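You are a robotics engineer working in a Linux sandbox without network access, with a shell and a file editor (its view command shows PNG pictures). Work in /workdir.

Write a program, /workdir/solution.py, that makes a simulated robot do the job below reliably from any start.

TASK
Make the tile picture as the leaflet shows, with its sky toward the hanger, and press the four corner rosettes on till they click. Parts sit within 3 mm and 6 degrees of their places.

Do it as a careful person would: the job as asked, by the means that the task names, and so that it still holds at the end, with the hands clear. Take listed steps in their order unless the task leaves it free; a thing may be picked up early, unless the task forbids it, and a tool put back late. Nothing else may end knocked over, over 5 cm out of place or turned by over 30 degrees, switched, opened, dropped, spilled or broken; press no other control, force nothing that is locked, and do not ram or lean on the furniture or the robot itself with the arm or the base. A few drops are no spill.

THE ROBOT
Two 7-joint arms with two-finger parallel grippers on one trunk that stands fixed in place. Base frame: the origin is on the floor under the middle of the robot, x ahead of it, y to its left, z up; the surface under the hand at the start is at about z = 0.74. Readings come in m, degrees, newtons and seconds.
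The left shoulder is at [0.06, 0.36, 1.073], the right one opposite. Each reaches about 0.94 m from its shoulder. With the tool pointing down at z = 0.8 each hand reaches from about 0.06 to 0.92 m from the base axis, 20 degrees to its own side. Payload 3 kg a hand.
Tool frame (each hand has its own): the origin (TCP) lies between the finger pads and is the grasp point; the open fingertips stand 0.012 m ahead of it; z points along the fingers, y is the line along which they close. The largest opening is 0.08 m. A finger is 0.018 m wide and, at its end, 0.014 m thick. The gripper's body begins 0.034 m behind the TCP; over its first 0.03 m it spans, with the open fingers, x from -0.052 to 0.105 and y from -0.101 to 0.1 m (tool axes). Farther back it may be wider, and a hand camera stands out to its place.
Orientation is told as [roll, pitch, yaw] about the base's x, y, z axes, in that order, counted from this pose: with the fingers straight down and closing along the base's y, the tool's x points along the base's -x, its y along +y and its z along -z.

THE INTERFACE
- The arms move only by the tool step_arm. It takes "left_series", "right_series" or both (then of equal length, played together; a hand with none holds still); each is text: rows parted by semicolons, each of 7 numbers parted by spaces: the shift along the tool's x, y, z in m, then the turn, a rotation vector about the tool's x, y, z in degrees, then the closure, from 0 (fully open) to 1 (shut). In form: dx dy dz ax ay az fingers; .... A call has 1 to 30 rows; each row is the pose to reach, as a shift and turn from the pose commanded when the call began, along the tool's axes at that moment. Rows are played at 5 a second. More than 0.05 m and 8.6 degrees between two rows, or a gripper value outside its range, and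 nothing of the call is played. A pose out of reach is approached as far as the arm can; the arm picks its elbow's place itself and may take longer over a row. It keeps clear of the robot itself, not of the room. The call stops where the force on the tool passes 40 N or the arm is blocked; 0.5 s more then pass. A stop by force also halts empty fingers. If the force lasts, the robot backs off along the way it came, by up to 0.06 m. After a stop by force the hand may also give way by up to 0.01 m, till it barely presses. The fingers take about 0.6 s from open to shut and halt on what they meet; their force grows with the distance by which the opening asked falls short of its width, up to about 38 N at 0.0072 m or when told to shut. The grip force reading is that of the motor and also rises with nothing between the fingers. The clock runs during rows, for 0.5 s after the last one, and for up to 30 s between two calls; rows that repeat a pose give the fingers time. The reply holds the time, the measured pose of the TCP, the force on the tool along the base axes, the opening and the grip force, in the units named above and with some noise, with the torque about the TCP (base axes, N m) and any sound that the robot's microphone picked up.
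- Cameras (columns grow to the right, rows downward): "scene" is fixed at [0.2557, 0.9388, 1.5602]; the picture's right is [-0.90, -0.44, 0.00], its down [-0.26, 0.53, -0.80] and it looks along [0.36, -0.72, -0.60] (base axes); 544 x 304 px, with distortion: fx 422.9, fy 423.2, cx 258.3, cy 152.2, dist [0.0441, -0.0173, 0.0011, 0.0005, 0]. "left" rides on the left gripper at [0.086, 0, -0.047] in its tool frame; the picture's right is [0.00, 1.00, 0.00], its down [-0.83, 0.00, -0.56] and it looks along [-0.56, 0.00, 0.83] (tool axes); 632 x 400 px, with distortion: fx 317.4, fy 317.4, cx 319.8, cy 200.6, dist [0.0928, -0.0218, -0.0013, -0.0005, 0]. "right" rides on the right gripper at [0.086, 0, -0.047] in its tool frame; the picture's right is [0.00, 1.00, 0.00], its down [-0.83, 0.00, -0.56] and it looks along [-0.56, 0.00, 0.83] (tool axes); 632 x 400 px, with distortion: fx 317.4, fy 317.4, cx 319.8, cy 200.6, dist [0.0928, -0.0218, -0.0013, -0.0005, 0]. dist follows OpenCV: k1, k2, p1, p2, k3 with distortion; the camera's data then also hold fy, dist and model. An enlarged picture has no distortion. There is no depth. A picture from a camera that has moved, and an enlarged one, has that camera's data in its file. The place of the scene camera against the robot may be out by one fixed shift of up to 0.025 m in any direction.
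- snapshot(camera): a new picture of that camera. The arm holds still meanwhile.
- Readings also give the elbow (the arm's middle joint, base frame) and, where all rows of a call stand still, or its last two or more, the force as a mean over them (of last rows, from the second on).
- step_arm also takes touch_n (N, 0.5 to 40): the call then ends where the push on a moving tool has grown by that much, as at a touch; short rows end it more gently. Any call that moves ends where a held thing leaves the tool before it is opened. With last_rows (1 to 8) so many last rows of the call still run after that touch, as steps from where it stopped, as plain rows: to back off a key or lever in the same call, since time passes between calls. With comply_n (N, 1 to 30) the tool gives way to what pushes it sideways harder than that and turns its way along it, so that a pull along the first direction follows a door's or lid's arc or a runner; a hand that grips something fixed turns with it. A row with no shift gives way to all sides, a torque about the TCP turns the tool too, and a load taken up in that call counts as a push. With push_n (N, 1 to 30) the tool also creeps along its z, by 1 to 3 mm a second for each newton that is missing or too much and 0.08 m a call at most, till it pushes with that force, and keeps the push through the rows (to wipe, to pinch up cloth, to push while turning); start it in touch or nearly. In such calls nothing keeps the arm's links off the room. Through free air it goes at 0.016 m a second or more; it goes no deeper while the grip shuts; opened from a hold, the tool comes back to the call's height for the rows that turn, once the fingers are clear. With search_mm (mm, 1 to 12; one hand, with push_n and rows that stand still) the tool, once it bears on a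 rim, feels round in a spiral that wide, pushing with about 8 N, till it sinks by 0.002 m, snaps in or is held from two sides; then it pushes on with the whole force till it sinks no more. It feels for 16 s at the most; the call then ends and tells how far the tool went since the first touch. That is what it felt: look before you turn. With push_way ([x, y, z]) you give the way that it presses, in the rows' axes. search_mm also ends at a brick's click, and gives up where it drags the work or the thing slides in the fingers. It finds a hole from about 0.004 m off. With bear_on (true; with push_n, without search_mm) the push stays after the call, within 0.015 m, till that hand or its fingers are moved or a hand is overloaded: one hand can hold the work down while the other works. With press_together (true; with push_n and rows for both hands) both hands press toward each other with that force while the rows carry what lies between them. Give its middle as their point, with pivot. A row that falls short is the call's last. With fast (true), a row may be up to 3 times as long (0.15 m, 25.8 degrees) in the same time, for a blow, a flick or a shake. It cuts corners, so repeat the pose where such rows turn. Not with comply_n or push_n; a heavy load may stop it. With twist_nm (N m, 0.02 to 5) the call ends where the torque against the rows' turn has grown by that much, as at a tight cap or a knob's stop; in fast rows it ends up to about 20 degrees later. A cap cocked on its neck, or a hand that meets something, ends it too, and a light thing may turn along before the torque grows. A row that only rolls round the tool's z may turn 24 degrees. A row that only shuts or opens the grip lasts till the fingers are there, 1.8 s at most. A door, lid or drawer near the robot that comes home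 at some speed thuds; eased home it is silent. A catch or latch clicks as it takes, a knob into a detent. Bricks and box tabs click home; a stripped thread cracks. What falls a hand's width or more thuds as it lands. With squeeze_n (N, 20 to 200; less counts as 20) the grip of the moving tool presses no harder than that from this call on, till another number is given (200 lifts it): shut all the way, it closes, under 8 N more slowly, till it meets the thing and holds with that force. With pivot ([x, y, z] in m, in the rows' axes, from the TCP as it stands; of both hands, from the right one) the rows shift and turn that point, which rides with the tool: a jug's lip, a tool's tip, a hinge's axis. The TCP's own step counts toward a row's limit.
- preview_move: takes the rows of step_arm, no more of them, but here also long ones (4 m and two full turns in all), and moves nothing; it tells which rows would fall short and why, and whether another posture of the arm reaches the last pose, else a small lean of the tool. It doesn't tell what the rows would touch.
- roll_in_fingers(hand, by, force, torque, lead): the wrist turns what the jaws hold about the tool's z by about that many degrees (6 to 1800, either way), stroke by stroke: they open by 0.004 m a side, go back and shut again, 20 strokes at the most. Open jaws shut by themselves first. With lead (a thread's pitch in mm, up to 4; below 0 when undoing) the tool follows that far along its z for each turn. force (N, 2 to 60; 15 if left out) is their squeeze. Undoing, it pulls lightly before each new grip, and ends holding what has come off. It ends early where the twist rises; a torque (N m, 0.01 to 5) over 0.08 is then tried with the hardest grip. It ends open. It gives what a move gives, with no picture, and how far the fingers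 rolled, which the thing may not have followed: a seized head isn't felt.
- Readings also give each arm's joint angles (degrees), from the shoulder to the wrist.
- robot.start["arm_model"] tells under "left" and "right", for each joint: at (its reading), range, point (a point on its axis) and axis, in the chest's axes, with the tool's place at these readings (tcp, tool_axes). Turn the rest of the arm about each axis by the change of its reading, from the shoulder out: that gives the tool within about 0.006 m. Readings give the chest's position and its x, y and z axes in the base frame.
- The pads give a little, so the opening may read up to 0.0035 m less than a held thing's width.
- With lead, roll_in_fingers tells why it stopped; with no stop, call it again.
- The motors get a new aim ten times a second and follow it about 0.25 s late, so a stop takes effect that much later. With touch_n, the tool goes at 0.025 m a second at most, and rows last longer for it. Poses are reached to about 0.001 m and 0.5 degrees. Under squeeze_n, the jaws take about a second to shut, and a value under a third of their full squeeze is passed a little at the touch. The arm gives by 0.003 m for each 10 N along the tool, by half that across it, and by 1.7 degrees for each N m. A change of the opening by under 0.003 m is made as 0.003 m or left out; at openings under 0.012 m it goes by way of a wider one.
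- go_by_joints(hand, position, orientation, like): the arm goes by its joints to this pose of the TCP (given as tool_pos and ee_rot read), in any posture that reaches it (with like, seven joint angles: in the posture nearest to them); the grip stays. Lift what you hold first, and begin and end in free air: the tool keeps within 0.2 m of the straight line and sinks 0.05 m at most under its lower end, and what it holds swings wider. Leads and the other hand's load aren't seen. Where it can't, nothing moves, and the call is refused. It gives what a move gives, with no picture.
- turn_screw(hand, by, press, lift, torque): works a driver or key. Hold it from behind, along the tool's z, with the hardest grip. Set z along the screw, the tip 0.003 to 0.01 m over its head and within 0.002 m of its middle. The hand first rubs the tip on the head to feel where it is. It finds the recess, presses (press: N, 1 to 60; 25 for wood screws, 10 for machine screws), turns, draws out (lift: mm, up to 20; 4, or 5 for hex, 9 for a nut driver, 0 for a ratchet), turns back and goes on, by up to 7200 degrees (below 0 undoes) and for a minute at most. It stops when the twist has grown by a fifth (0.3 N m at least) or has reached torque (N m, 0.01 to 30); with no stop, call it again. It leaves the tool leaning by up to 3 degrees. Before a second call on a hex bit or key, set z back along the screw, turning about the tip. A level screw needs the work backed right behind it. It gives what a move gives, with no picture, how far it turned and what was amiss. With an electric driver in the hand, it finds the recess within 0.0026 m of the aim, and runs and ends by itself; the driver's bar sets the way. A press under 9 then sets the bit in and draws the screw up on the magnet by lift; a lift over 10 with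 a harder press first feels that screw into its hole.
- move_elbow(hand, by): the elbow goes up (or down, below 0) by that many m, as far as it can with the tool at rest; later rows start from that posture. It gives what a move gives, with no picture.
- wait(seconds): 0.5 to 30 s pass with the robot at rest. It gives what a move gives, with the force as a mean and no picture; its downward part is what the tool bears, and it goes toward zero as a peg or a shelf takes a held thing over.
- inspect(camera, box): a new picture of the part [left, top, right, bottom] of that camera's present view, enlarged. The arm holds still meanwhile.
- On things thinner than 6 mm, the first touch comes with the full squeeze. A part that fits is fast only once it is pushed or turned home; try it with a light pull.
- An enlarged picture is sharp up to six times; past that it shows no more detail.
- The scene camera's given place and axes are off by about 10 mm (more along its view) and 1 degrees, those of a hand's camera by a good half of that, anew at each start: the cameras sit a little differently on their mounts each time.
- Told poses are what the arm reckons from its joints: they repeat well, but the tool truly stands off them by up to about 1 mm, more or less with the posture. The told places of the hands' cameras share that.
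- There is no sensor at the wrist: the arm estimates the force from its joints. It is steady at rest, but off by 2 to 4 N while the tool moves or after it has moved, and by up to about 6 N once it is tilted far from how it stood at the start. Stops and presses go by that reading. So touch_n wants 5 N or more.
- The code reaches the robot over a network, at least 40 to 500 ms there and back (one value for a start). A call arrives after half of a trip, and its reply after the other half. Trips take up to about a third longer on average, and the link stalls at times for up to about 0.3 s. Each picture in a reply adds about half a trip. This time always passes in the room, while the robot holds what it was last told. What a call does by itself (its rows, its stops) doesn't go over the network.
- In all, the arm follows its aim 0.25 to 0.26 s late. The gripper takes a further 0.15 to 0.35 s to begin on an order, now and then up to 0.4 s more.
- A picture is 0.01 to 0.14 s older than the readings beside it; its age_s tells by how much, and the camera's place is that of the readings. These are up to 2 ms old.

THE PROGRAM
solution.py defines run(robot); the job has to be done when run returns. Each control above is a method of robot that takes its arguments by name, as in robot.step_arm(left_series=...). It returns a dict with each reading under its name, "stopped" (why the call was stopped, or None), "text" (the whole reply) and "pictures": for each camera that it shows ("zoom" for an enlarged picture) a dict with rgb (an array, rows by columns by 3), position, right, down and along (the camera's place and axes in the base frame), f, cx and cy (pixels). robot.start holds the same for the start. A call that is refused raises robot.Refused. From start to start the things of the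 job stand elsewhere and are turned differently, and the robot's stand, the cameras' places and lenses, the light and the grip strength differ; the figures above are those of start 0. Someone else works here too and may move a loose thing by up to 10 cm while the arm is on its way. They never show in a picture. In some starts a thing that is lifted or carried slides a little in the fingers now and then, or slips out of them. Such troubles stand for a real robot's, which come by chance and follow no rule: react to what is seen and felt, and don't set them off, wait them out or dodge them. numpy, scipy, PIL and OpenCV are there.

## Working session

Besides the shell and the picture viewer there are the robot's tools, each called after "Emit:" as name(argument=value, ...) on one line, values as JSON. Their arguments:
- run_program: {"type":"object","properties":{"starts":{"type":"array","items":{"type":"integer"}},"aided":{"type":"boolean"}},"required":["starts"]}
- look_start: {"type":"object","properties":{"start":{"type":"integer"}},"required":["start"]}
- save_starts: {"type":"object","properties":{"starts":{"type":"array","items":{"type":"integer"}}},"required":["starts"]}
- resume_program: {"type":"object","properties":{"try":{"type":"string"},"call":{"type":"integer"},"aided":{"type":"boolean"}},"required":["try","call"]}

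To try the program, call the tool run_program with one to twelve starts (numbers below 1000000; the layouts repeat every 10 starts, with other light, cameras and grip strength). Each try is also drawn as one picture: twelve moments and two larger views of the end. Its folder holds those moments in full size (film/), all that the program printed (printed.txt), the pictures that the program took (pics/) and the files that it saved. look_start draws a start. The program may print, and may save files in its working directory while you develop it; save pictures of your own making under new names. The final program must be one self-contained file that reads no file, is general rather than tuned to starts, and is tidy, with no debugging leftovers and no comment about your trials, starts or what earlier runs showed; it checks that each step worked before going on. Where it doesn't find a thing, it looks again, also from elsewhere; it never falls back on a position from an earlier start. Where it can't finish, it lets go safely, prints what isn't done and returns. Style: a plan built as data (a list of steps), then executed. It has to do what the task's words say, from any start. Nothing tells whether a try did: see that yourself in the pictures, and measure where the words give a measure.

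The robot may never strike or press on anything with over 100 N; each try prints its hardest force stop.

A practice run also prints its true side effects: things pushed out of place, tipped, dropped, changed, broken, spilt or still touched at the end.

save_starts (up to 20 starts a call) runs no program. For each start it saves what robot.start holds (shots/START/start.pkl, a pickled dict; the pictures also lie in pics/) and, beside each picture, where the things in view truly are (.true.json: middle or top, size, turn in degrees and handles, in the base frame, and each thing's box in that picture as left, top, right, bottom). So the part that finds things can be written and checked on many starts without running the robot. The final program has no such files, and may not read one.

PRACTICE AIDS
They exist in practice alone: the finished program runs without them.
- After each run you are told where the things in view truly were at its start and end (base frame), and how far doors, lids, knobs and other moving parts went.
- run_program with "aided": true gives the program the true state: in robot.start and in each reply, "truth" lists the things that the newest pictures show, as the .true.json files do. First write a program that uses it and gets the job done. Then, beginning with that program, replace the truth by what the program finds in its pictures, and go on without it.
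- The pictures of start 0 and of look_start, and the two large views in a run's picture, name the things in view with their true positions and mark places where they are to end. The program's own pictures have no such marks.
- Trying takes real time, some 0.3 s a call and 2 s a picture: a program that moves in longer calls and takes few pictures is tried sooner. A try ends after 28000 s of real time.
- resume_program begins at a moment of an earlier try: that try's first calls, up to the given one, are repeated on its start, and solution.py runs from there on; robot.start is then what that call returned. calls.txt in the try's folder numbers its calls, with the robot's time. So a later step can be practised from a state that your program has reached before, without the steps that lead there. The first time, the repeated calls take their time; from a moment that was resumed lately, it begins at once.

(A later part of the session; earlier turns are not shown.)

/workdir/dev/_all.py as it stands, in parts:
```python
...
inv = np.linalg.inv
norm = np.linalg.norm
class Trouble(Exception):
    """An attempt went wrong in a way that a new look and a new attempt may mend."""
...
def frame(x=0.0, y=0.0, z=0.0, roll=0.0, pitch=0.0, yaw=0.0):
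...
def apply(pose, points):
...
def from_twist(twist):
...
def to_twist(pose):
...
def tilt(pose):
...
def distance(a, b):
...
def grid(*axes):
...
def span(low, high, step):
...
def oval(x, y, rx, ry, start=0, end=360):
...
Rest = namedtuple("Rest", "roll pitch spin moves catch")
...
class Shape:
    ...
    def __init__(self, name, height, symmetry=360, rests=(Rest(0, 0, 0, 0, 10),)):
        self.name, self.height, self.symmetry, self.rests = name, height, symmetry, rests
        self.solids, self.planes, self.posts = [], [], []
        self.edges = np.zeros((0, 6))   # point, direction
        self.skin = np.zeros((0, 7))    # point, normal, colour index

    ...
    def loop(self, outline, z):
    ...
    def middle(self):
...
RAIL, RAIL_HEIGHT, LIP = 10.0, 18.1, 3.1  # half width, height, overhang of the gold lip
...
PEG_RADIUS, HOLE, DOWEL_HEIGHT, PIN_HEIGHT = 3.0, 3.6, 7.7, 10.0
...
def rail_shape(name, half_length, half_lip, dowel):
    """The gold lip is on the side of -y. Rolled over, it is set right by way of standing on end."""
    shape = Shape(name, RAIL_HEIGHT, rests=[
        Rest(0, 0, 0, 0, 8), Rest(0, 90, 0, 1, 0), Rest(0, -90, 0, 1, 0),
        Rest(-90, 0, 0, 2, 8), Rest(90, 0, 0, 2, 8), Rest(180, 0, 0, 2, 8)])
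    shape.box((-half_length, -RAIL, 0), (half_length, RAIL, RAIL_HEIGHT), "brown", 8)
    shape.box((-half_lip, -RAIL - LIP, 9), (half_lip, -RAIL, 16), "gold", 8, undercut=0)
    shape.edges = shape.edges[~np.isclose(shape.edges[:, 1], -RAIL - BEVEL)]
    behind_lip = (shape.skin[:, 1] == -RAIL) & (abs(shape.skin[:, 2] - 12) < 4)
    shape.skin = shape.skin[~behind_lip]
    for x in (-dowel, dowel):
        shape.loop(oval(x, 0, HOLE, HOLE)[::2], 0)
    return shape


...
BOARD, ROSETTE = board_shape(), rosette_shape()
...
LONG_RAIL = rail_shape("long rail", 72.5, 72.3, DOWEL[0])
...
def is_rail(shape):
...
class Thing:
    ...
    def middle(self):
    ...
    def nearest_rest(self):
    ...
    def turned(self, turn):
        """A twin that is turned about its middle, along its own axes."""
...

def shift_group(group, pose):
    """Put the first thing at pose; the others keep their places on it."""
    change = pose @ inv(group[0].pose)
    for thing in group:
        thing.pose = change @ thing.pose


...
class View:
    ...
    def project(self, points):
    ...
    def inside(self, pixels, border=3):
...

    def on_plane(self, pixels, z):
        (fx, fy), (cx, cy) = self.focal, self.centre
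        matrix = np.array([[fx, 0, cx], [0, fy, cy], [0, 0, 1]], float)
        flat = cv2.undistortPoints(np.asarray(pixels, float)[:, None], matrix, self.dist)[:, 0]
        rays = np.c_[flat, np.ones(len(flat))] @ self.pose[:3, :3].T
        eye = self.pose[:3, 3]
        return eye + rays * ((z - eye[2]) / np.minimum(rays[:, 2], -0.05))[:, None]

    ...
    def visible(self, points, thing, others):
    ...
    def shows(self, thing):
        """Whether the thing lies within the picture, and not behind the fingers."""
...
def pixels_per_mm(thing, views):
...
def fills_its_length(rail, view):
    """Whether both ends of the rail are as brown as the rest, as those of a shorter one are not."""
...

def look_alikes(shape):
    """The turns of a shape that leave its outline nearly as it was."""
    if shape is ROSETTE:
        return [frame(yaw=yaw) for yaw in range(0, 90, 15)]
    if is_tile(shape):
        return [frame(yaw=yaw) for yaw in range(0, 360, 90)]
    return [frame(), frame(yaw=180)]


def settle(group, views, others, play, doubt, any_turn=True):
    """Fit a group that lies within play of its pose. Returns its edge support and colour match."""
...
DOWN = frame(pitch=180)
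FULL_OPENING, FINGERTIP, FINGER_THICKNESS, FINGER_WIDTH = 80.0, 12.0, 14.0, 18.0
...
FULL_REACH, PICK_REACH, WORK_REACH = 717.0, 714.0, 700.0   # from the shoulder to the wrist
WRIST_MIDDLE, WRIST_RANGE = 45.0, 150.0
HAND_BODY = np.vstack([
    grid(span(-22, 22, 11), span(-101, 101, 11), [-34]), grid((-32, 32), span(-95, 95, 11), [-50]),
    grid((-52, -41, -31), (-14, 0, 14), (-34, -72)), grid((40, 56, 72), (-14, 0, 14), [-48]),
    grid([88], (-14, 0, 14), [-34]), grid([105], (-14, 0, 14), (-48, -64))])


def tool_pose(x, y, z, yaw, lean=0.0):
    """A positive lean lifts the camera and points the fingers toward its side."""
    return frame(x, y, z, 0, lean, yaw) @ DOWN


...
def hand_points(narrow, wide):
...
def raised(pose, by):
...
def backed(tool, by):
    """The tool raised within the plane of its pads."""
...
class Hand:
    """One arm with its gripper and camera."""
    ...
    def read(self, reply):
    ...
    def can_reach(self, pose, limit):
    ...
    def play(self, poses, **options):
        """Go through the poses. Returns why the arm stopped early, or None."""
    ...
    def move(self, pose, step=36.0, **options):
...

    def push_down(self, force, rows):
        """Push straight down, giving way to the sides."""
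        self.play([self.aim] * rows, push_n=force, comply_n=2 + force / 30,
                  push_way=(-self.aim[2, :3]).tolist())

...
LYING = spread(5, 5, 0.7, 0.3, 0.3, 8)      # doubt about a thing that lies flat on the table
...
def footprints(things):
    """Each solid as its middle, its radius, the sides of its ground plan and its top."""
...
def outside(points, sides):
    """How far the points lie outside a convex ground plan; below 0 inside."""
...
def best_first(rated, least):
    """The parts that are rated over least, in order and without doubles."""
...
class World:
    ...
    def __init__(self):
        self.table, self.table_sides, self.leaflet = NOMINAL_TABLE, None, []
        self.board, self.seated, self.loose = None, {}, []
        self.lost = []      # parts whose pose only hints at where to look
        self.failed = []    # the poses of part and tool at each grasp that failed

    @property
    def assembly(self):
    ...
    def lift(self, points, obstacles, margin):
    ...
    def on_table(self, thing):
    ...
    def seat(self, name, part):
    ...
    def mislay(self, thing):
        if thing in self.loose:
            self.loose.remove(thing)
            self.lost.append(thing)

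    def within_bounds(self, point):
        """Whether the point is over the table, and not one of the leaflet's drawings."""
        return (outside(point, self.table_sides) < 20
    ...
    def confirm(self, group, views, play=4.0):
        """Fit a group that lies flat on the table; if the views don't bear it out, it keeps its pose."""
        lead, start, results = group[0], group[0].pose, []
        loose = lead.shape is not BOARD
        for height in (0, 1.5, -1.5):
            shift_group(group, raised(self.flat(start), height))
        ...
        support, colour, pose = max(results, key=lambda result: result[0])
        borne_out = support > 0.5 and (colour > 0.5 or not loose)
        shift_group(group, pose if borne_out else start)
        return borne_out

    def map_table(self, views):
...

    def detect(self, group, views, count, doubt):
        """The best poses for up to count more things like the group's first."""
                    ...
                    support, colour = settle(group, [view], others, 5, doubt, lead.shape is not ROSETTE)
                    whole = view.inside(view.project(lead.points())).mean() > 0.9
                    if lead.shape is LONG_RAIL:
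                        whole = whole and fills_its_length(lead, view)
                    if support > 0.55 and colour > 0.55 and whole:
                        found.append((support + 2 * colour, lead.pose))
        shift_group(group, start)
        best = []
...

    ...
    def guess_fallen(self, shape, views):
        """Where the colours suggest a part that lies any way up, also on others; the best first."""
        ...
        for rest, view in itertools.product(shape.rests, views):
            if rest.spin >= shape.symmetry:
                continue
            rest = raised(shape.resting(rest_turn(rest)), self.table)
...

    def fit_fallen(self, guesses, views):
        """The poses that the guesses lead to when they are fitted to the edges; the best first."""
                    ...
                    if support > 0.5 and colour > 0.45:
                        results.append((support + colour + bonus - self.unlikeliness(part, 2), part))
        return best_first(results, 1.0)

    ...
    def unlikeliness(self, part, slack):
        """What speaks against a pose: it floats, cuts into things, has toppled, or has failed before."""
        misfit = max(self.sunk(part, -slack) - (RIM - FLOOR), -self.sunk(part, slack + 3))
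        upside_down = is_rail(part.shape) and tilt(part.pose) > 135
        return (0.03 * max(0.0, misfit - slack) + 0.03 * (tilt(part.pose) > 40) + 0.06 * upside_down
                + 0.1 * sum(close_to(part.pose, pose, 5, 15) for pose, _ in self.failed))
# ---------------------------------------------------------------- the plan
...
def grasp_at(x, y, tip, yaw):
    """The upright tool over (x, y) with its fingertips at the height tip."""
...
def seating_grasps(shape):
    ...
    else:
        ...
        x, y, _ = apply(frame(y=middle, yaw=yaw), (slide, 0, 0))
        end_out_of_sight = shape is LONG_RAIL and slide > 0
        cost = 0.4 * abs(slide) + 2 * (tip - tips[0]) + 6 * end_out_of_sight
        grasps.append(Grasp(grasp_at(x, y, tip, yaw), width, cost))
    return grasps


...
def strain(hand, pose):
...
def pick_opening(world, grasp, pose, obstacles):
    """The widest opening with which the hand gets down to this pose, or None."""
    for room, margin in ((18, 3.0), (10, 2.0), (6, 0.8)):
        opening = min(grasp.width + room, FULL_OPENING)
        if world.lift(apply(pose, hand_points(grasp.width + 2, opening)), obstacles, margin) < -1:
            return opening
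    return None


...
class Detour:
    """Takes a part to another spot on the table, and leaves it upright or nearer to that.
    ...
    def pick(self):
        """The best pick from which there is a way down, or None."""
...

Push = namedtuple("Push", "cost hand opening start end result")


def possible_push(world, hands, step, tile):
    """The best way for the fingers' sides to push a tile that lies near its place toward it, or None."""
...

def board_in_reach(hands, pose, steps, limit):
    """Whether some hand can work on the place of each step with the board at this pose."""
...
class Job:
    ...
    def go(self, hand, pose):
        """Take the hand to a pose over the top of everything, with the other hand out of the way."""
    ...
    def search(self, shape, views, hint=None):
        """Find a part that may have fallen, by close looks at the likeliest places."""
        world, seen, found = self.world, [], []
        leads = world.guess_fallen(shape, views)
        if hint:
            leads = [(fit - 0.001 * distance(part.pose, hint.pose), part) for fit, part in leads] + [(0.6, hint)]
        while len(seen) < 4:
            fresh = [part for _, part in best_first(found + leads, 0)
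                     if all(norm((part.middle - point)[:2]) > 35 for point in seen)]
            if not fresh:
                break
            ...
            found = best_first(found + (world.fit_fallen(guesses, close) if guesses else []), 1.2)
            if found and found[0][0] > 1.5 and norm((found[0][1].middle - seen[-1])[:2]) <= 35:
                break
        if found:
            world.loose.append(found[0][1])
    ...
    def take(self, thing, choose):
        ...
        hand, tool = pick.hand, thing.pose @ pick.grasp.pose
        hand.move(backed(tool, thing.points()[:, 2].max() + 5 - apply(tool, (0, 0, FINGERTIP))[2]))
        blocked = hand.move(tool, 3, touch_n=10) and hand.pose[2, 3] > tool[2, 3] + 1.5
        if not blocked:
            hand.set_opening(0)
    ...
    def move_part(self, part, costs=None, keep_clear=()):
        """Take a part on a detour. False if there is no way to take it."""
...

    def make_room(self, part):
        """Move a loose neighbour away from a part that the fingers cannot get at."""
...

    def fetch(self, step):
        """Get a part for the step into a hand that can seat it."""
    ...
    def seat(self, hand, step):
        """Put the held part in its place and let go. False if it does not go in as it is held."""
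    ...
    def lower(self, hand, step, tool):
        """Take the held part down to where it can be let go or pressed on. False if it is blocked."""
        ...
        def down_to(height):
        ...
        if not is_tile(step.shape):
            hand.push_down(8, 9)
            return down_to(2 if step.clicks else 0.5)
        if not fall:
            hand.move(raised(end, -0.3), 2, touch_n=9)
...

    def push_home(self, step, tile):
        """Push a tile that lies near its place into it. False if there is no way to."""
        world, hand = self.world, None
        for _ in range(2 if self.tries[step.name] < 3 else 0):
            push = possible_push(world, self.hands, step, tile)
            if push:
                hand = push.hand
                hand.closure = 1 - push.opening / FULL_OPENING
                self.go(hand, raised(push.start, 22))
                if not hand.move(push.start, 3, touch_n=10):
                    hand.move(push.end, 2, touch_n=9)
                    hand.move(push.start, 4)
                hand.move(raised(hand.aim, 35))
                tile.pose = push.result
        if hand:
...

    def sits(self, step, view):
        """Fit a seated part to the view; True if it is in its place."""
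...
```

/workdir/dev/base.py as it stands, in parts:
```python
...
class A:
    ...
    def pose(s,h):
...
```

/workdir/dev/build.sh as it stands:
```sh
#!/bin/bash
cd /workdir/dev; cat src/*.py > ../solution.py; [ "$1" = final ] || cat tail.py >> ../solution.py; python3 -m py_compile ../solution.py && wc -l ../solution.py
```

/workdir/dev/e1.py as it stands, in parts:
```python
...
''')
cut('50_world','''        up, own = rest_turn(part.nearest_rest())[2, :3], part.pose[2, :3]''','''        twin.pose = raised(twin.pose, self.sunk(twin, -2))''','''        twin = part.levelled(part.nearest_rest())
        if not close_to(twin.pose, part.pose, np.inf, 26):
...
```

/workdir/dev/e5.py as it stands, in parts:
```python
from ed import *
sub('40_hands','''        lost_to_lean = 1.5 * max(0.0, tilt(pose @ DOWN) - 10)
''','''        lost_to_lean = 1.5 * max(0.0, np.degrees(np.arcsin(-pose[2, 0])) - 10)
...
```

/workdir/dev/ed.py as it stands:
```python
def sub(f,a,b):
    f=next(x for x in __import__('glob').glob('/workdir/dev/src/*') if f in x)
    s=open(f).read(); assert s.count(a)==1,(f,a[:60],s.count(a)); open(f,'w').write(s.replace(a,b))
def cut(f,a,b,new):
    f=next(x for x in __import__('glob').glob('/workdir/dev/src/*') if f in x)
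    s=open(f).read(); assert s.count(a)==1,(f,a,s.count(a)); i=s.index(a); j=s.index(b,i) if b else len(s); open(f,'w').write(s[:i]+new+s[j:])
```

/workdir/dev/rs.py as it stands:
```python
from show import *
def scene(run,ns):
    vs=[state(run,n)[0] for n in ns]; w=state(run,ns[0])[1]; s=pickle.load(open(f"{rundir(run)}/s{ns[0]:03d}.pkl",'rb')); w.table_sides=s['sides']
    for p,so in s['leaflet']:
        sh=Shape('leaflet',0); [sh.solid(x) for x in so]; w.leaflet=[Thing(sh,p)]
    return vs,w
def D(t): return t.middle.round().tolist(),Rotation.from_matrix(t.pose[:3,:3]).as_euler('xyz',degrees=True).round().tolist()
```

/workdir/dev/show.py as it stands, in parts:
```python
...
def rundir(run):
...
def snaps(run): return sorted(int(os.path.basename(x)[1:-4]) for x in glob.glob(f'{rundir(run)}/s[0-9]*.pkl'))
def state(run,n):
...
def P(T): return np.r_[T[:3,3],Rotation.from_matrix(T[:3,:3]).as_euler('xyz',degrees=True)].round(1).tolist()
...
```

```bash
cd /workdir/dev; cat > pz.py <<'E'
import sys,re,glob
r,s=sys.argv[1].split('_'); L=open(glob.glob(f'/workdir/runs/{int(r):03d}_start{s}')[0]+'/log.txt').read().split('\n')
lo,hi=int(sys.argv[2]),int(sys.argv[3]); n=0
for l in L:
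    m=re.match(r'\s+#(\d+)',l)
    if m: n=int(m.group(1))
    if not lo<=n<=hi: continue
    l=l.replace('np.float64','').replace(', ',' ')
    if 'push_n' in l: print(n,re.search(r"push_n': \d+",l).group(0),re.search(r'\} (\[.*?\] \[.*?\] F \[.*?\] gap \S+)',l).group(1),'snap' in l.lower() and 'SNAP' or '')
    elif l.startswith(('< measure','< sits','< take (','< confirm board','!!')) and 'tile' not in l: print(n,re.sub(r' [\d.]+s$','',l)[:120])
E
python3 pz.py 20_37 440 535; echo; python3 pz.py 20_37 567 640
```

```text
442 < measure_hold (True [-0.29 0.06 0.98 0.14 -0.01 0.03] 0.87)
442 < confirm board True [0.92 0.47] [695.3 -162.0 738.6 -0.0 0.1 40.0]
446 push_n': 8 [657.9 -117.8 773.6] [0.0 0.0 40.2] F [2.8 1.6 4.7] gap 22.4 
450 < confirm board True [0.89 0.73] [695.4 -162.5 738.0 -0.1 0.1 40.0]
450 < sits ('top rail' True 0.65 [0.1 0.02 -0.0] -0.1 0.0)
455 < take ('long rail' 'right' [-0.2 -1.6 19.4 0.0 -0.0 0.0] 22.4 'tool' [743.9 -351.6 758.0 0.0 0.2 60.0])
457 < measure_hold (True [0.15 0.01 0.72 0.08 -0.0 -0.17] 0.88)
467 < take ('long rail' 'right' [-0.5 -1.6 21.7 0.0 -0.0 180.0] 22.4 'tool' [739.9 -351.5 760.3 -0.1 -0.1 180.0])
470 < measure_hold (True [0.0 0.09 0.64 -0.02 0.01 0.23] 0.83)
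470 < confirm board True [0.91 0.52] [695.5 -162.0 738.5 0.0 0.1 40.1]
474 push_n': 8 [733.6 -205.6 781.4] [0.0 -0.1 40.1] F [0.1 0.7 8.1] gap 22.4 
477 < measure_hold (True [0.0 0.07 0.55 -0.04 0.01 0.21] 0.85)
477 < confirm board True [0.92 0.51] [695.4 -162.0 738.7 -0.0 0.1 40.1]
481 push_n': 8 [732.8 -205.3 781.2] [-0.3 0.2 40.6] F [0.6 -0.7 6.6] gap 22.4 
484 < measure_hold (True [0.0 0.1 0.81 -0.06 0.01 0.13] 0.84)
484 < confirm board True [0.91 0.52] [695.4 -161.8 738.5 -0.0 0.1 40.1]
488 push_n': 8 [734.3 -206.6 781.3] [-0.2 0.3 40.1] F [-0.1 -1.2 6.9] gap 22.4 
491 < measure_hold (True [0.0 0.09 0.83 -0.07 0.01 0.13] 0.85)
491 < confirm board True [0.92 0.52] [695.4 -162.1 738.6 0.0 0.1 40.1]
495 push_n': 8 [733.8 -204.3 781.2] [-0.5 0.4 40.4] F [-1.3 -0.9 9.0] gap 22.4 
498 < measure_hold (True [-0.0 0.11 0.93 -0.06 -0.0 0.05] 0.84)
502 !! TROUBLE advance the bottom rail has to be taken anew
511 < confirm board True [0.79 0.7] [694.3 -162.9 739.3 0.2 -0.1 40.1]
514 < confirm board True [0.92 0.76] [694.8 -162.6 738.6 0.0 0.1 40.1]
514 < sits ('top rail' True 0.85 [0.89 0.3 -0.0] 0.1 0.0)
519 < take ('long rail' 'right' [0.5 -1.6 21.9 0.0 -0.0 180.0] 22.4 'tool' [681.2 -334.8 760.7 -0.1 -0.0 29.5])
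521 < measure_hold (True [-0.25 0.07 1.0 -0.03 0.02 -0.18] 0.81)
521 < confirm board True [0.91 0.52] [695.4 -161.9 738.5 -0.1 0.2 40.1]
525 push_n': 8 [731.3 -206.4 773.8] [-0.6 0.1 40.1] F [-1.2 0.2 7.2] gap 22.4 
529 < confirm board True [0.86 0.74] [695.4 -162.4 738.3 -0.2 0.1 40.0]
529 < sits ('bottom rail' True 0.73 [-0.14 -0.49 0.0] 0.4 0.0)
534 < take ('short rail' 'right' [-0.3 -1.6 21.3 0.0 -0.0 180.0] 22.4 'tool' [835.2 -281.8 760.1 0.4 0.1 -11.7])

567 < take ('rosette' 'left' [-0.0 -0.3 32.4 0.0 -0.0 -90.0] 27.599999999999998 'tool' [682.4 350.2 771.8 -0.2 -0.1 -64.0])
570 < measure_hold (True [0.32 -0.32 -0.83 -0.03 -0.02 0.14] 0.78)
570 < confirm board True [0.83 0.0] [695.0 -164.0 740.2 -0.0 0.3 39.9]
574 push_n': 8 [593.2 -172.9 793.8] [-0.6 -0.2 -140.3] F [-2.5 0.6 7.1] gap 27.6 
577 < measure_hold (True [0.31 -0.33 -0.83 -0.05 -0.04 0.23] 0.81)
577 < confirm board True [0.83 0.0] [695.0 -164.2 740.1 -0.1 0.1 39.9]
581 push_n': 8 [593.1 -172.9 793.8] [-0.7 0.0 -139.4] F [-5.5 1.4 7.3] gap 27.6 
584 < measure_hold (True [0.29 -0.33 -0.81 -0.07 -0.07 0.11] 0.77)
584 < confirm board True [0.82 0.0] [695.0 -164.0 740.0 -0.2 0.2 39.9]
588 push_n': 8 [592.8 -172.7 790.7] [0.4 0.5 -139.7] F [-4.4 1.9 1.4] gap 27.6 
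591 < measure_hold (True [0.68 -0.31 -0.84 -0.06 -2.79 -0.01] 0.8)
591 < confirm board True [0.79 0.0] [695.4 -164.2 739.9 -0.2 0.2 40.1]
595 push_n': 8 [593.3 -173.1 793.5] [0.2 2.4 -139.7] F [-5.9 1.2 6.9] gap 27.6 
598 < measure_hold (True [1.23 -0.43 -1.26 -0.05 -2.83 0.32] 0.74)
602 !! TROUBLE advance the top left rosette has to be taken anew
611 < confirm board True [0.81 0.66] [695.0 -163.3 739.8 0.1 -0.2 40.3]
613 < confirm board True [0.84 0.74] [695.7 -162.6 738.6 0.1 0.1 40.3]
613 < sits ('top rail' True 0.79 [0.65 0.5 -0.0] 0.3 0.0)
613 < sits ('bottom rail' True 0.85 [-0.45 -0.08 -0.0] 0.4 0.0)
613 < sits ('left rail' True 0.64 [-0.18 -0.64 -0.0] -0.5 0.0)
613 < sits ('right rail' True 0.77 [-0.45 0.53 0.0] -0.8 0.0)
618 < take ('rosette' 'right' [-0.1 0.0 32.1 -0.0 0.0 -30.0] 27.599999999999998 'tool' [576.9 -96.5 770.2 0.1 0.1 59.6])
621 < measure_hold (True [-1.18 -0.17 1.25 0.21 -0.0 -0.31] 0.67)
621 < confirm board True [0.75 0.0] [694.5 -161.7 738.4 0.1 -0.4 40.5]
625 push_n': 8 [592.8 -171.5 784.1] [-0.1 1.0 -169.9] F [-2.6 -1.1 9.7] gap 27.6 
626 push_n': 30 [592.3 -171.7 783.1] [0.5 1.1 -169.9] F [-3.0 -1.9 30.7] gap 27.6 SNAP
630 < confirm board True [0.83 0.68] [695.5 -161.9 738.1 -0.1 -0.2 40.4]
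630 < sits ('top left rosette' True 0.88 [0.13 -0.44 0.0] 0.3 0.0)
637 < take ('rosette' 'left' [0.3 -0.0 30.6 0.0 0.1 -0.0] 27.599999999999998 'tool' [781.8 98.0 770.2 -0.1 0.0 -57.9])
639 < measure_hold (True [-0.27 -0.4 -1.0 -0.06 -0.03 0.06] 0.86)
```

```bash
cd /workdir/dev; python3 show.py 20_37 470 570;  python3 -c "
import cv2; im=cv2.imread('m.png'); cv2.imwrite('m.png',cv2.resize(im,None,fx=0.75,fy=0.75,interpolation=cv2.INTER_AREA))"; sed -n '474p;574p' ../runs/020_start37/calls.txt | cut -c1-200; head -3 ../runs/020_start37/calls.txt | cut -c1-200
cat > ../solution.py <<'E'
def run(robot):
    s=robot.start
    h='right' if s['right_tool_pos'][2]<0.9 else 'left'
    print(s['t'],s[h+'_tool_pos'],s[h+'_ee_rot'])
    r=robot.step_arm(**{h+'_series':'0 0 0 0 0 0 1;0 0 0 0 0 0 1'},push_n=10,search_mm=3)
    print(r['t'],r['stopped'],r[h+'_tool_pos'],r[h+'_ee_rot'],r[h+'_wrist_force'],[l for l in r['text'].split('\n') if not l.startswith(('left','right','chest','t:'))])
E
```

```text
474 1147.5 s step_arm
574 1330.4 s step_arm
1 3.0 s step_arm
2 5.6 s step_arm
3 5.7 s snapshot
```

View /workdir/dev/m.png

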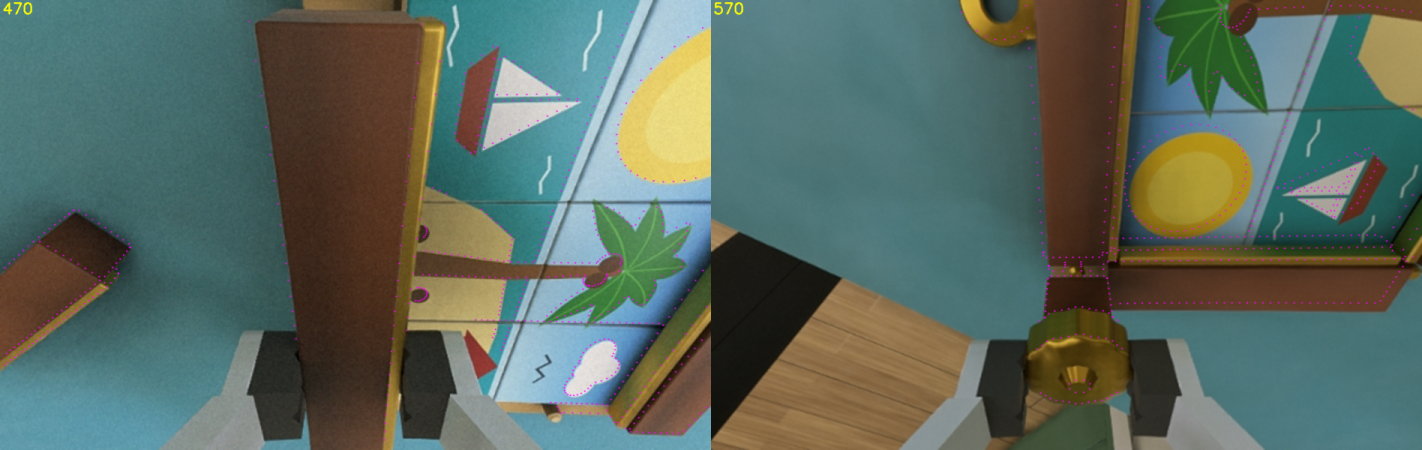

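Emit:
resume_program(try="020_start37", call=474)

```text
start 37: the program ran to its end; ended at 1152 s after 1 calls; force stops 0; side effects: tile trunk is still touched; rail top is still touched; picture: runs/021_start37/film.png
truly, at the start (base frame, m): backing board middle [0.798, -0.11, 0.751], turned 41.0 degrees; sun tile middle [0.614, -0.04, 0.745], turned -9.0 degrees; palm tile middle [0.651, 0.272, 0.745], turned 21.0 degrees; cloud tile middle [0.571, 0.273, 0.745], turned 165.0 degrees; boat tile middle [0.654, 0.106, 0.745], turned -81.0 degrees; trunk tile middle [0.724, 0.445, 0.745], turned -119.0 degrees; hut tile middle [0.803, 0.29, 0.745], turned -24.0 degrees; long frame rail middle [0.611, -0.211, 0.749], turned 75.0 degrees; long frame rail middle [0.634, -0.372, 0.749], turned 47.0 degrees; short frame rail middle [0.835, -0.282, 0.749], turned 168.0 degrees; short frame rail middle [0.863, -0.422, 0.749], turned -154.0 degrees; corner rosette middle [0.681, 0.352, 0.756], turned -64.0 degrees; corner rosette middle [0.782, 0.1, 0.756], turned 32.0 degrees; corner rosette middle [0.8, 0.205, 0.756], turned 151.0 degrees; corner rosette middle [0.903, 0.21, 0.756], turned -136.0 degrees
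truly, at the end (base frame, m): backing board middle [0.687, -0.154, 0.751], turned 40.0 degrees; sun tile middle [0.641, -0.175, 0.756], turned 40.0 degrees; palm tile middle [0.678, -0.144, 0.756], turned 40.0 degrees; cloud tile middle [0.715, -0.113, 0.756], turned 39.0 degrees; boat tile middle [0.672, -0.212, 0.756], turned 40.0 degrees; trunk tile middle [0.708, -0.181, 0.756], turned 40.0 degrees; hut tile middle [0.746, -0.15, 0.756], turned 39.0 degrees; long frame rail middle [0.731, -0.207, 0.762], turned -139.0 degrees; long frame rail middle [0.658, -0.118, 0.762], turned 40.0 degrees; short frame rail middle [0.835, -0.282, 0.749], turned 168.0 degrees; short frame rail middle [0.863, -0.422, 0.749], turned -154.0 degrees; corner rosette middle [0.681, 0.352, 0.756], turned -64.0 degrees; corner rosette middle [0.782, 0.1, 0.756], turned 32.0 degrees; corner rosette middle [0.8, 0.205, 0.756], turned 151.0 degrees; corner rosette middle [0.903, 0.21, 0.756], turned -136.0 degrees; leaflet middle [1.063, -0.012, 0.873], turned -84.0 degrees
1147.5 [0.7337, -0.2058, 0.7812] [0.0, -0.1, 40.1]
1152.4 stopped in row 2 (right hand): it sank and bears again, or is held from two sides; the commanded pose is now the measured one [0.7297, -0.2073, 0.7734] [0.6, -0.7, 40.7] [2.0, -0.7, -0.3] ['the right tool went since the first touch: [-0.004, -0.0015, -0.0079]', 'stopped in row 2 (right hand): it sank and bears again, or is held from two sides; the commanded pose is now the measured one']
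```

Emit:
resume_program(try="020_start37", call=574)

```text
start 37: the program ran to its end; ended at 1348 s after 1 calls; force stops 0; side effects: rosette is still touched; picture: runs/022_start37/film.png
truly, at the start (base frame, m): backing board middle [0.798, -0.11, 0.751], turned 41.0 degrees; sun tile middle [0.614, -0.04, 0.745], turned -9.0 degrees; palm tile middle [0.651, 0.272, 0.745], turned 21.0 degrees; cloud tile middle [0.571, 0.273, 0.745], turned 165.0 degrees; boat tile middle [0.654, 0.106, 0.745], turned -81.0 degrees; trunk tile middle [0.724, 0.445, 0.745], turned -119.0 degrees; hut tile middle [0.803, 0.29, 0.745], turned -24.0 degrees; long frame rail middle [0.611, -0.211, 0.749], turned 75.0 degrees; long frame rail middle [0.634, -0.372, 0.749], turned 47.0 degrees; short frame rail middle [0.835, -0.282, 0.749], turned 168.0 degrees; short frame rail middle [0.863, -0.422, 0.749], turned -154.0 degrees; corner rosette middle [0.681, 0.352, 0.756], turned -64.0 degrees; corner rosette middle [0.782, 0.1, 0.756], turned 32.0 degrees; corner rosette middle [0.8, 0.205, 0.756], turned 151.0 degrees; corner rosette middle [0.903, 0.21, 0.756], turned -136.0 degrees
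truly, at the end (base frame, m): backing board middle [0.685, -0.153, 0.751], turned 38.0 degrees; cloud tile middle [0.714, -0.113, 0.756], turned 38.0 degrees; boat tile middle [0.669, -0.212, 0.756], turned 39.0 degrees; trunk tile middle [0.706, -0.181, 0.756], turned 39.0 degrees; hut tile middle [0.744, -0.151, 0.756], turned 38.0 degrees; long frame rail middle [0.728, -0.207, 0.762], turned -141.0 degrees; long frame rail middle [0.657, -0.117, 0.762], turned 39.0 degrees; short frame rail middle [0.629, -0.213, 0.762], turned 128.0 degrees; short frame rail middle [0.756, -0.111, 0.762], turned -52.0 degrees; corner rosette middle [0.591, -0.168, 0.77], turned -140.0 degrees; corner rosette middle [0.782, 0.1, 0.756], turned 32.0 degrees; corner rosette middle [0.8, 0.205, 0.756], turned 151.0 degrees; corner rosette middle [0.903, 0.21, 0.756], turned -136.0 degrees
1330.7 [0.5926, -0.173, 0.7892] [-1.8, 0.0, -140.2]
1348.0 None [0.5892, -0.169, 0.7845] [-1.7, 0.1, -140.3] [-0.2, 1.3, 8.1] ['the left tool went since the first touch: [-0.0031, 0.0043, -0.0006]']
```

```bash
cd /workdir/dev; export OMP_NUM_THREADS=1 OPENBLAS_NUM_THREADS=1; cat > e7.py <<'E'
from ed import *
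sub('20_kit','''        self.solids, self.planes, self.posts = [], [], []
''','''        self.solids, self.planes, self.posts, self.holes = [], [], [], []
''')
sub('20_kit','''        Rest(-90, 0, 0, 2, 8), Rest(90, 0, 0, 2, 8), Rest(180, 0, 0, 2, 8)])''','''        *(Rest(roll, 0, 0, 2, 8) for roll in (-90, 71, 90, 180))])''')
sub('20_kit','''    for x in (-dowel, dowel):
        shape.loop(oval(x, 0, HOLE, HOLE)[::2], 0)
''','''    shape.holes = [-dowel, dowel]
    for x in shape.holes:
        shape.loop(oval(x, 0, HOLE, HOLE)[::2], 0)
''')
sub('30_vision','''def look_alikes(shape):''','''def holes_amiss(thing, views, others):
    """From 0 to 1: how clearly a rail's underside lacks its holes, or another face shows them."""
    worst = 0.0
    for roll, depth in ((0, RAIL_HEIGHT / 2), (90, RAIL), (180, RAIL_HEIGHT / 2), (270, RAIL)):
        face, amiss = thing.pose @ frame(*thing.shape.middle, roll) @ frame(z=-depth), []
        for view, x in itertools.product(views, thing.shape.holes):
            spot, beside_it = (apply(face, grid(x + np.array(along), (-1.2, 0, 1.2), [-0.3]))
                               for along in ((-2, 0, 2), (-10, -7.5, 7.5, 10)))
            eye = apply(inv(face), view.pose[:3, 3]) - (x, 0, 0)
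            if -eye[2] > 0.3 * norm(eye) and view.visible(np.vstack([spot, beside_it]), thing, others).mean() > 0.6:
                inner, outer = (view.brightness(points) for points in (spot, beside_it))
                hole = np.clip((0.85 - np.quantile(inner, 0.2) / np.median(outer)) / 0.25, 0, 1)
                amiss.append(hole if roll else 1 - hole)
        worst = max(worst, sum(amiss) / (len(amiss) + 0.5))
    return worst


def look_alikes(shape):''')
sub('30_vision','''    def on_plane(self, pixels, z):''','''    def brightness(self, points):
        pixels = self.project(points)[None].astype(np.float32)
        return 1 + cv2.remap(self.contrast, pixels, None, cv2.INTER_LINEAR)[0, :, 2]

    def on_plane(self, pixels, z):''')
E
python3 e7.py; ./build.sh; cat lib.py | head -30; cat > t_hole.py <<'E'
from rs import *
# loose rails in every snapshot: amiss as modelled, and for the upside-down twin
for run in sys.argv[1:]:
    out=[]
    for n in snaps(run):
        if n<30: continue
        v,w,held,tool,h=state(run,n)
        if held: continue
        for t in w.loose:
            if is_rail(t.shape) and w.on_table(t) and v.shows(t):
                tw=Thing(t.shape,t.pose); sup,_=settle([tw],[v],[x for x in w.things if x is not t],4,LYING,False)
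                if sup>0.55: out.append((n,t.shape.name[0],round(holes_amiss(tw,[v],[x for x in w.things if x is not t]),2),round(holes_amiss(tw.turned(frame(pitch=180)),[v],[x for x in w.things if x is not t]),2),round(pixels_per_mm(t,[v]),1)))
    a=np.array([o[2:4] for o in out]); print(run,len(out),'amiss>0.3:',[tuple(map(str,o)) and f'{o[0]}{o[1]}:{o[2]}/{o[3]}' for o in out if o[2]>0.3][:40],'twin<0.3:',int(((a[:,1]<0.3)&(a[:,0]<=0.3)).sum()),flush=True)
E
(python3 t_hole.py 20_35 20_37 20_33 > o0.txt & python3 t_hole.py 20_39 20_31 20_30 > o1.txt; wait); cat o0.txt o1.txt
```

```text
2256 ../solution.py
import glob,sys,os
_src=''.join(open(f).read() for f in sorted(glob.glob('/workdir/dev/'+os.environ.get('SRC','src')+'/*.py')))
open('/workdir/dev/_all.py','w').write(_src)
sys.path.insert(0,'/workdir/dev')
from _all import *
import json,pickle,time
def loadpic(path):
    path=path.replace('.png','')
    p=json.load(open(path+'.json')); p['rgb']=cv2.imread(path+'.png')[...,::-1].copy(); return p
def draw(view,things,others=(),scale=2):
    im=cv2.resize(view.rgb[...,::-1],None,fx=scale,fy=scale,interpolation=cv2.INTER_CUBIC)
    for t in things:
        e=t.shape.edges_from(apply(inv(t.pose),view.pose[:3,3])); P=apply(t.pose,e[:,:3])
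        P=P[view.visible(P,t,list(things)+list(others))]
        for u in view.project(P): cv2.circle(im,tuple(int(a) for a in ((u+.5)*scale-.5)*8),6,(255,0,255),-1,cv2.LINE_AA,3)
    return im
SH={'backing board':BOARD,'corner rosette':ROSETTE,'long frame rail':LONG_RAIL,'short frame rail':SHORT_RAIL,**{n+' tile':s for n,s in TILES.items()}}
def true_thing(t):
    s=SH[t['name']]; p=frame(t['centre'][0]*1000,t['centre'][1]*1000,t['foot_top_z'][0]*1000,yaw=t['yaw'])
    if s is BOARD: p=p@frame(y=-11.2)
    if s in (LONG_RAIL,SHORT_RAIL): p=p@frame(y=1.5)
    return Thing(s,p)
20_35 247 amiss>0.3: ['422l:0.800000011920929/0.0', '431l:0.800000011920929/0.0', '433l:0.800000011920929/0.0', '443l:0.800000011920929/0.18000000715255737', '445l:0.800000011920929/0.05999999865889549', '453l:0.800000011920929/0.07999999821186066', '455l:0.800000011920929/0.05000000074505806', '460l:0.800000011920929/0.0', '462l:0.800000011920929/0.0', '464l:0.800000011920929/0.0', '471l:0.800000011920929/0.0', '473l:0.800000011920929/0.0', '477l:0.800000011920929/0.0', '492l:0.800000011920929/0.0', '495l:0.800000011920929/0.0', '534l:0.800000011920929/0.0', '539l:0.800000011920929/0.0', '544l:0.800000011920929/0.07999999821186066', '546l:0.800000011920929/0.0', '585l:0.800000011920929/0.0', '590l:0.800000011920929/0.0', '597l:0.800000011920929/0.0', '657l:0.4000000059604645/0.4000000059604645', '716l:0.4000000059604645/0.4000000059604645'] twin<0.3: 0
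20_37 90 amiss>0.3: [] twin<0.3: 8
20_33 44 amiss>0.3: [] twin<0.3: 0
20_39 50 amiss>0.3: ['497s:0.800000011920929/0.0', '526s:0.800000011920929/0.0'] twin<0.3: 1
20_31 72 amiss>0.3: [] twin<0.3: 0
20_30 26 amiss>0.3: [] twin<0.3: 0
```

```bash
cd /workdir/dev; export OMP_NUM_THREADS=1 OPENBLAS_NUM_THREADS=1; cat > e7.py <<'E'
from ed import *
# hole cue
sub('50_world','''        borne_out = support > 0.5 and (colour > 0.5 or not loose)
        shift_group(group, pose if borne_out else start)
        return borne_out
''','''        shift_group(group, pose)
        if support > 0.5 and (colour > 0.5 or not loose) and holes_amiss(lead, views, self.things) < 0.5:
            return True
        shift_group(group, start)
        return False
''')
sub('50_world','''                    whole = view.inside(view.project(lead.points())).mean() > 0.9
                    if lead.shape is LONG_RAIL:
                        whole = whole and fills_its_length(lead, view)
                    if support > 0.55 and colour > 0.55 and whole:
                        found.append((support + 2 * colour, lead.pose))
''','''                    if support > 0.55 and colour > 0.55 and self.is_credible(lead, view):
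                        found.append((support + 2 * colour, lead.pose))
''')
sub('50_world','''    def detect(self, group, views, count, doubt):''','''    def is_credible(self, thing, view):
        """Whether a find shows whole in the view, lies beside the board and, if a rail, upright."""
        return (view.inside(view.project(thing.points())).mean() > 0.9
                and (thing.shape is BOARD or self.lift(thing.points(), footprints(self.assembly), -8) < 6)
                and (thing.shape is not LONG_RAIL or fills_its_length(thing, view))
                and holes_amiss(thing, [view], self.things) < 0.5)

    def detect(self, group, views, count, doubt):''')
sub('50_world','''                        results.append((support + colour + bonus - self.unlikeliness(part, 2), part))
''','''                        doubts = self.unlikeliness(part, 2) + 0.3 * holes_amiss(part, showing, self.things)
                        results.append((support + colour + bonus - doubts, part))
''')
sub('50_world','''        upside_down = is_rail(part.shape) and tilt(part.pose) > 135
        return (0.03 * max(0.0, misfit - slack) + 0.03 * (tilt(part.pose) > 40) + 0.06 * upside_down
''','''        steep = is_rail(part.shape) and 0.75 < abs(part.pose[2, 0]) < 0.995
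        return (0.03 * max(0.0, misfit - slack) + 0.03 * (tilt(part.pose) > 40) + 0.3 * steep
''')
# on end only where it was stood so
sub('50_world','''        self.failed = []    # the poses of part and tool at each grasp that failed
''','''        self.failed = []    # the poses of part and tool at each grasp that failed
        self.stood = set()  # the shapes of which a part has been stood on end
''')
sub('50_world','''            self.lost.append(thing)
''','''            self.lost.append(thing)
            if thing.nearest_rest().pitch:
                self.stood.add(thing.shape)
''')
sub('50_world','''            if rest.spin >= shape.symmetry:
''','''            if rest.spin >= shape.symmetry or rest.pitch and shape not in self.stood:
''')
# hand model
cut('40_hands','HAND_BODY = np.vstack([','def tool_pose','''HAND_BODY = np.vstack([
    grid(span(-22, 22, 11), span(-101, 101, 11), [-34]), grid((-22, 0, 22), (-101, 101), (-44, -54)),
    grid((-27, 27), span(-98, 98, 14), [-42]), grid((-32, 32), span(-95, 95, 11), (-50, -60)),
    grid((-41, -31), (-14, 0, 14), [-34]), grid([-52], (-14, 0, 14), span(-72, -34, 6)),
    grid((40, 56, 72), (-14, 0, 14), [-48]), grid([88], (-14, 0, 14), [-34]),
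    grid([105], (-14, 0, 14), (-48, -56, -64))])


''')
sub('40_hands','''    def push_down(self, force, rows):''','''    def feel_down(self):
        """Bear down lightly, and feel round for the way in."""
        self.play([self.aim] * 2, push_n=9, search_mm=3, push_way=(-self.aim[2, :3]).tolist())

    def push_down(self, force, rows):''')
sub('70_job','''            hand.push_down(8, 9)
            return down_to(2 if step.clicks else 0.5)
''','''            home = 2 if step.clicks else 0.5
            hand.push_down(8, 9)
            if not down_to(home):
                hand.feel_down()
            return down_to(home)
''')
sub('60_plan','''        end_out_of_sight = shape is LONG_RAIL and slide > 0
        cost = 0.4 * abs(slide) + 2 * (tip - tips[0]) + 6 * end_out_of_sight
''','''        end_out_of_sight = shape is LONG_RAIL and slide >= 0
        cost = 0.4 * abs(slide) + 2 * (tip - tips[0]) + 9 * end_out_of_sight
''')
sub('60_plan','''    for room, margin in ((18, 3.0), (10, 2.0), (6, 0.8)):
        opening = min(grasp.width + room, FULL_OPENING)
        if world.lift(apply(pose, hand_points(grasp.width + 2, opening)), obstacles, margin) < -1:
            return opening
''','''    way_in = [backed(pose, by) for by in (range(0, 49, 8) if abs(pose[2, 1]) > 0.03 else [0])]
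    for room, margin in ((18, 3.0), (10, 2.0), (6, 0.8)):
        opening = min(grasp.width + room, FULL_OPENING)
        points = hand_points(grasp.width + 2, opening)
        if all(world.lift(apply(tool, points), obstacles, margin) < -1 for tool in way_in):
            return opening
''')
sub('70_job','''        hand.move(backed(tool, thing.points()[:, 2].max() + 5 - apply(tool, (0, 0, FINGERTIP))[2]))
        blocked = hand.move(tool, 3, touch_n=10) and hand.pose[2, 3] > tool[2, 3] + 1.5
''','''        clear = backed(tool, thing.points()[:, 2].max() + 5 - apply(tool, (0, 0, FINGERTIP))[2])
        stopped = hand.move(clear, 5, touch_n=12) or hand.move(tool, 3, touch_n=10)
        blocked = stopped and hand.pose[2, 3] > tool[2, 3] + 1.5
''')
sub('70_job','''            if found and found[0][0] > 1.5 and norm((found[0][1].middle - seen[-1])[:2]) <= 35:
                break
''','''            if found and found[0][0] > 1.45 and is_seen(found[0][1]):
                break
''')
sub('70_job','''            fresh = [part for _, part in best_first(found + leads, 0)
                     if all(norm((part.middle - point)[:2]) > 35 for point in seen)]
''','''            fresh = [part for _, part in best_first(found + leads, 0) if not is_seen(part)]
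''')
sub('70_job','''        leads = world.guess_fallen(shape, views)
''','''
        def is_seen(part):
            return any(norm((part.middle - point)[:2]) < 35 for point in seen)

        leads = world.guess_fallen(shape, views)
''')
# shove
sub('60_plan','''def board_in_reach(''','''def possible_shove(world, hands, part):
    """The best way for the shut fingers to shove a hemmed-in part to where it has room, or None."""
    obstacles, body = world.obstacles(part), apply(part.pose, part.shape.skin[:, :3])
    low, top = body[:, 2].min(), body[:, 2].max()
    walls = [sides for _, _, sides, height in obstacles if height > low + 3]
    points, own, pushes = hand_points(0, 0), footprints([part]), []

    def room(by):
        return min((outside(body + by, sides).min() for sides in walls), default=SHOVE)

    for bearing in range(0, 360, 15):
        way = frame(*part.middle[:2], yaw=bearing)
        along, aside, _ = apply(inv(way), body).T
        rooms = [room(share * SHOVE * way[:3, 0]) for share in (0, 0.25, 0.5, 0.75, 1)]
        result = frame(*(SHOVE * way[:3, 0])) @ part.pose
        if min(rooms) < min(rooms[0], 0) - 2 or outside(result[:2, 3], world.table_sides) > -60:
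            continue
        for hand, yaw, slide, tip in itertools.product(hands, range(0, 360, 90), (0, -6, 6),
                                                       span(low + 4, top - 4, 6)):
            behind = along[abs(aside - slide) < FINGER_THICKNESS].min()
            behind -= FINGER_THICKNESS if yaw % 180 else FINGER_WIDTH / 2
            tools = [way @ grasp_at(behind + by, slide, tip, yaw) for by in span(-5, SHOVE, 8)]
            if (all(hand.can_reach(tool, PICK_REACH) for tool in (tools[0], tools[-1]))
                    and world.lift(apply(tools[0], points), own, 1) < 0
                    and all(world.lift(apply(tool, points), obstacles, 1.5) < -1 for tool in tools)):
                cost = abs(slide) + 0.3 * (tip - low) + strain(hand, tools[-1]) - min(rooms[-1], SHOVE)
                pushes.append(Push(cost, hand, 0, tools[0], tools[-1], result))
    return min(pushes, key=lambda push: push.cost, default=None)


def board_in_reach(''')
sub('60_plan','''
Push = namedtuple(''','''SHOVE = 40.0

Push = namedtuple(''')
cut('70_job','    def make_room(self, part):','    def fetch(','''    def push(self, part, push):
        hand = push.hand
        hand.closure = 1 - push.opening / FULL_OPENING
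        self.go(hand, raised(push.start, 35))
        if not hand.move(push.start, 3, touch_n=10):
            hand.move(push.end, 2, touch_n=9)
            hand.move(hand.aim @ from_twist(0.15 * to_twist(inv(push.end) @ push.start)), 4)
            part.pose = push.result
        hand.move(raised(hand.aim, 35))

    def make_room(self, part):
        """Move a loose neighbour away from a part that the fingers cannot get at, or shove the part."""
        world = self.world
        ground = footprints([part])
        for other in sorted(world.loose, key=lambda t: distance(t.pose, part.pose)):
            near = world.lift(apply(other.pose, other.shape.edges[:, :3]), ground, 40) > 3
            if other is not part and near and self.move_part(other):
                return
        shove = possible_shove(world, self.hands, part)
        if shove:
            self.push(part, shove)
        world.mislay(part)
        raise Trouble(f"the fingers cannot get at the {part.shape.name}")

''')
cut('70_job','    def push_home(self, step, tile):','    def sits(','''    def push_home(self, step, tile):
        """Push a tile that lies near its place into it. False if there is no way to."""
        world, pushed = self.world, False
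        for _ in range(2 if self.tries[step.name] < 3 else 0):
            push = possible_push(world, self.hands, step, tile)
            if push:
                self.push(tile, push)
                pushed = True
        if pushed:
            self.tries[step.name] += 1
            world.seat(step.name, tile)
        return pushed

''')
E
python3 e7.py; ./build.sh; cat > e6.py <<'E'
from rs import *
class R: pass
def hands(run,n):
    s=pickle.load(open(f"{rundir(run)}/s{n:03d}.pkl",'rb')); r=R(); r.start=s['start']; return [Hand(r,'right'),Hand(r,'left')]
if __name__=='__main__':
    ns=[n for n in snaps('20_32') if 490<n<500]; print(ns)
    vs,w=scene('20_32',[ns[-1]]); H=hands('20_32',ns[-1]); p=w.loose[-1]; print(D(p),D(w.board),list(w.seated)[6:])
    t0=time.time(); s=possible_shove(w,H,p); print(s and (s.cost,s.hand.side,P(s.start@DOWN),P(s.end@DOWN)),time.time()-t0)
    p.pose=s.result; t0=time.time(); k=Detour(w,H,p).pick(); print(k and (k.cost,k.opening),time.time()-t0)
    # 38: guesses
    ns=[n for n in snaps('20_38') if 205<n<232]; print(ns)
    vs,w=scene('20_38',[224,226,228,230]); t0=time.time()
    g=w.guess_fallen(LONG_RAIL,vs); print([(round(float(a),2),D(b)) for a,b in g[:4]],time.time()-t0)
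    g=[x for x in g if norm(x[1].middle[:2]-(603,-83))<55]
    print([(round(float(a),2),D(b)) for a,b in w.fit_fallen(g,vs)[:4]],time.time()-t0)
E
python3 e6.py
```

```text
2320 ../solution.py
[491, 493, 495, 497]
([767.0, -92.0, 753.0], [-0.0, -75.0, -3.0]) ([745.0, -204.0, 747.0], [0.0, -0.0, -79.0]) ['top rail', 'bottom rail', 'left rail', 'right rail']
(np.float64(-11.566749059665863), 'right', [800.3, -104.5, 776.8, 0.0, -0.0, 60.0], [761.3, -82.0, 776.8, 0.0, -0.0, 60.0]) 1.6958355903625488
(np.float64(21.631955801535373), 38.0) 2.607781171798706
[207, 214, 216, 219, 221, 224, 226, 228, 230]
[(0.63, ([603.0, -84.0, 754.0], [-80.0, -7.0, 79.0])), (0.63, ([602.0, -91.0, 756.0], [-78.0, -6.0, 80.0])), (0.6, ([612.0, -86.0, 759.0], [-8.0, 10.0, -102.0])), (0.59, ([603.0, -84.0, 750.0], [78.0, 4.0, -99.0]))] 17.502824306488037
[(1.49, ([603.0, -83.0, 758.0], [-90.0, -5.0, 80.0])), (1.26, ([607.0, -83.0, 756.0], [70.0, 5.0, -100.0])), (1.18, ([599.0, -82.0, 758.0], [-71.0, -5.0, 80.0])), (1.11, ([602.0, -83.0, 765.0], [71.0, 0.0, -99.0]))] 22.66398811340332
```

```bash
cd /workdir/dev; export OMP_NUM_THREADS=1 OPENBLAS_NUM_THREADS=1; cat > e7.py <<'E'
from ed import *
sub('60_plan','''            behind = along[abs(aside - slide) < FINGER_THICKNESS].min()
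            behind -= FINGER_THICKNESS if yaw % 180 else FINGER_WIDTH / 2
''','''            lane = abs(aside - slide) < FINGER_THICKNESS
            if np.count_nonzero(lane & (body[:, 2] > tip + 3)) < 4:
                continue
            behind = along[lane].min() - (FINGER_THICKNESS if yaw % 180 else FINGER_WIDTH / 2)
''')
E
python3 e7.py; ./build.sh; python3 e6.py | head -4; cat t_det.py | head -30; (timeout 560 python3 t_fall.py "[0,1,2]" > o0.txt & timeout 560 python3 t_fall.py "[3,4,5]" > o1.txt; wait); grep -c "ok " o0.txt o1.txt; grep -h "BAD\|done" o0.txt o1.txt
```

```text
2322 ../solution.py
[491, 493, 495, 497]
([767.0, -92.0, 753.0], [-0.0, -75.0, -3.0]) ([745.0, -204.0, 747.0], [0.0, -0.0, -79.0]) ['top rail', 'bottom rail', 'left rail', 'right rail']
(np.float64(-4.718328439020693), 'right', [802.1, -95.4, 771.9, 0.0, -0.0, 75.0], [758.7, -83.7, 771.9, 0.0, -0.0, 75.0]) 1.235466480255127
(np.float64(45.119027098929635), 34.0) 2.42049503326416
from show import *
for run in sys.argv[1:]:
    ns=snaps(run)[:4]; vs=[state(run,n)[0] for n in ns]; t0=time.time()
    w=World(); w.map_table(vs); ok=w.find_board(vs,UNCALIBRATED)
    miss=w.find_missing(vs,[s.shape for s in build_plan()],UNCALIBRATED)
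    print(run,ok,[s.name for s in miss],'%.0fs'%(time.time()-t0),flush=True)
o0.txt:29
o1.txt:25
5 BAD rosette true 75 -5 views 1 lead 6 8s
8 BAD long rail true 0 0 views 3 lead 7 13s
15 BAD long rail true 49 0 views 3 lead 2 err 2.2 tilt 31 merit 1.45 next [(-0.04, 90), (-0.11, 8)] 17s
19 BAD long rail true 0 0 views 3 lead 4 err 2.3 tilt 11 merit 1.68 next [(-0.27, 90), (-0.27, 3)] 13s
22 BAD trunk tile true 33 0 views 3 lead 24 5s
26 BAD long rail true 15 11 views 3 lead 58 10s
35 BAD rosette true 75 -5 views 2 lead 181 err 5.2 tilt 47 merit 1.22 next [] 8s
done
42 BAD rosette true 161 -5 views 3 lead 175 12s
47 BAD long rail true 13 11 views 3 lead 10 err 4.6 tilt 13 merit 1.24 next [(-0.07, 22)] 16s
50 BAD short rail true 90 11 views 3 lead 116 14s
53 BAD long rail true 12 11 views 3 lead 192 15s
56 BAD long rail true 0 0 views 3 lead 3 15s
65 BAD short rail true 8 11 views 3 lead 46 22s
67 BAD rosette true 9 12 views 3 lead 203 err 2.1 tilt 0 merit 1.02 next [] 14s
done
```

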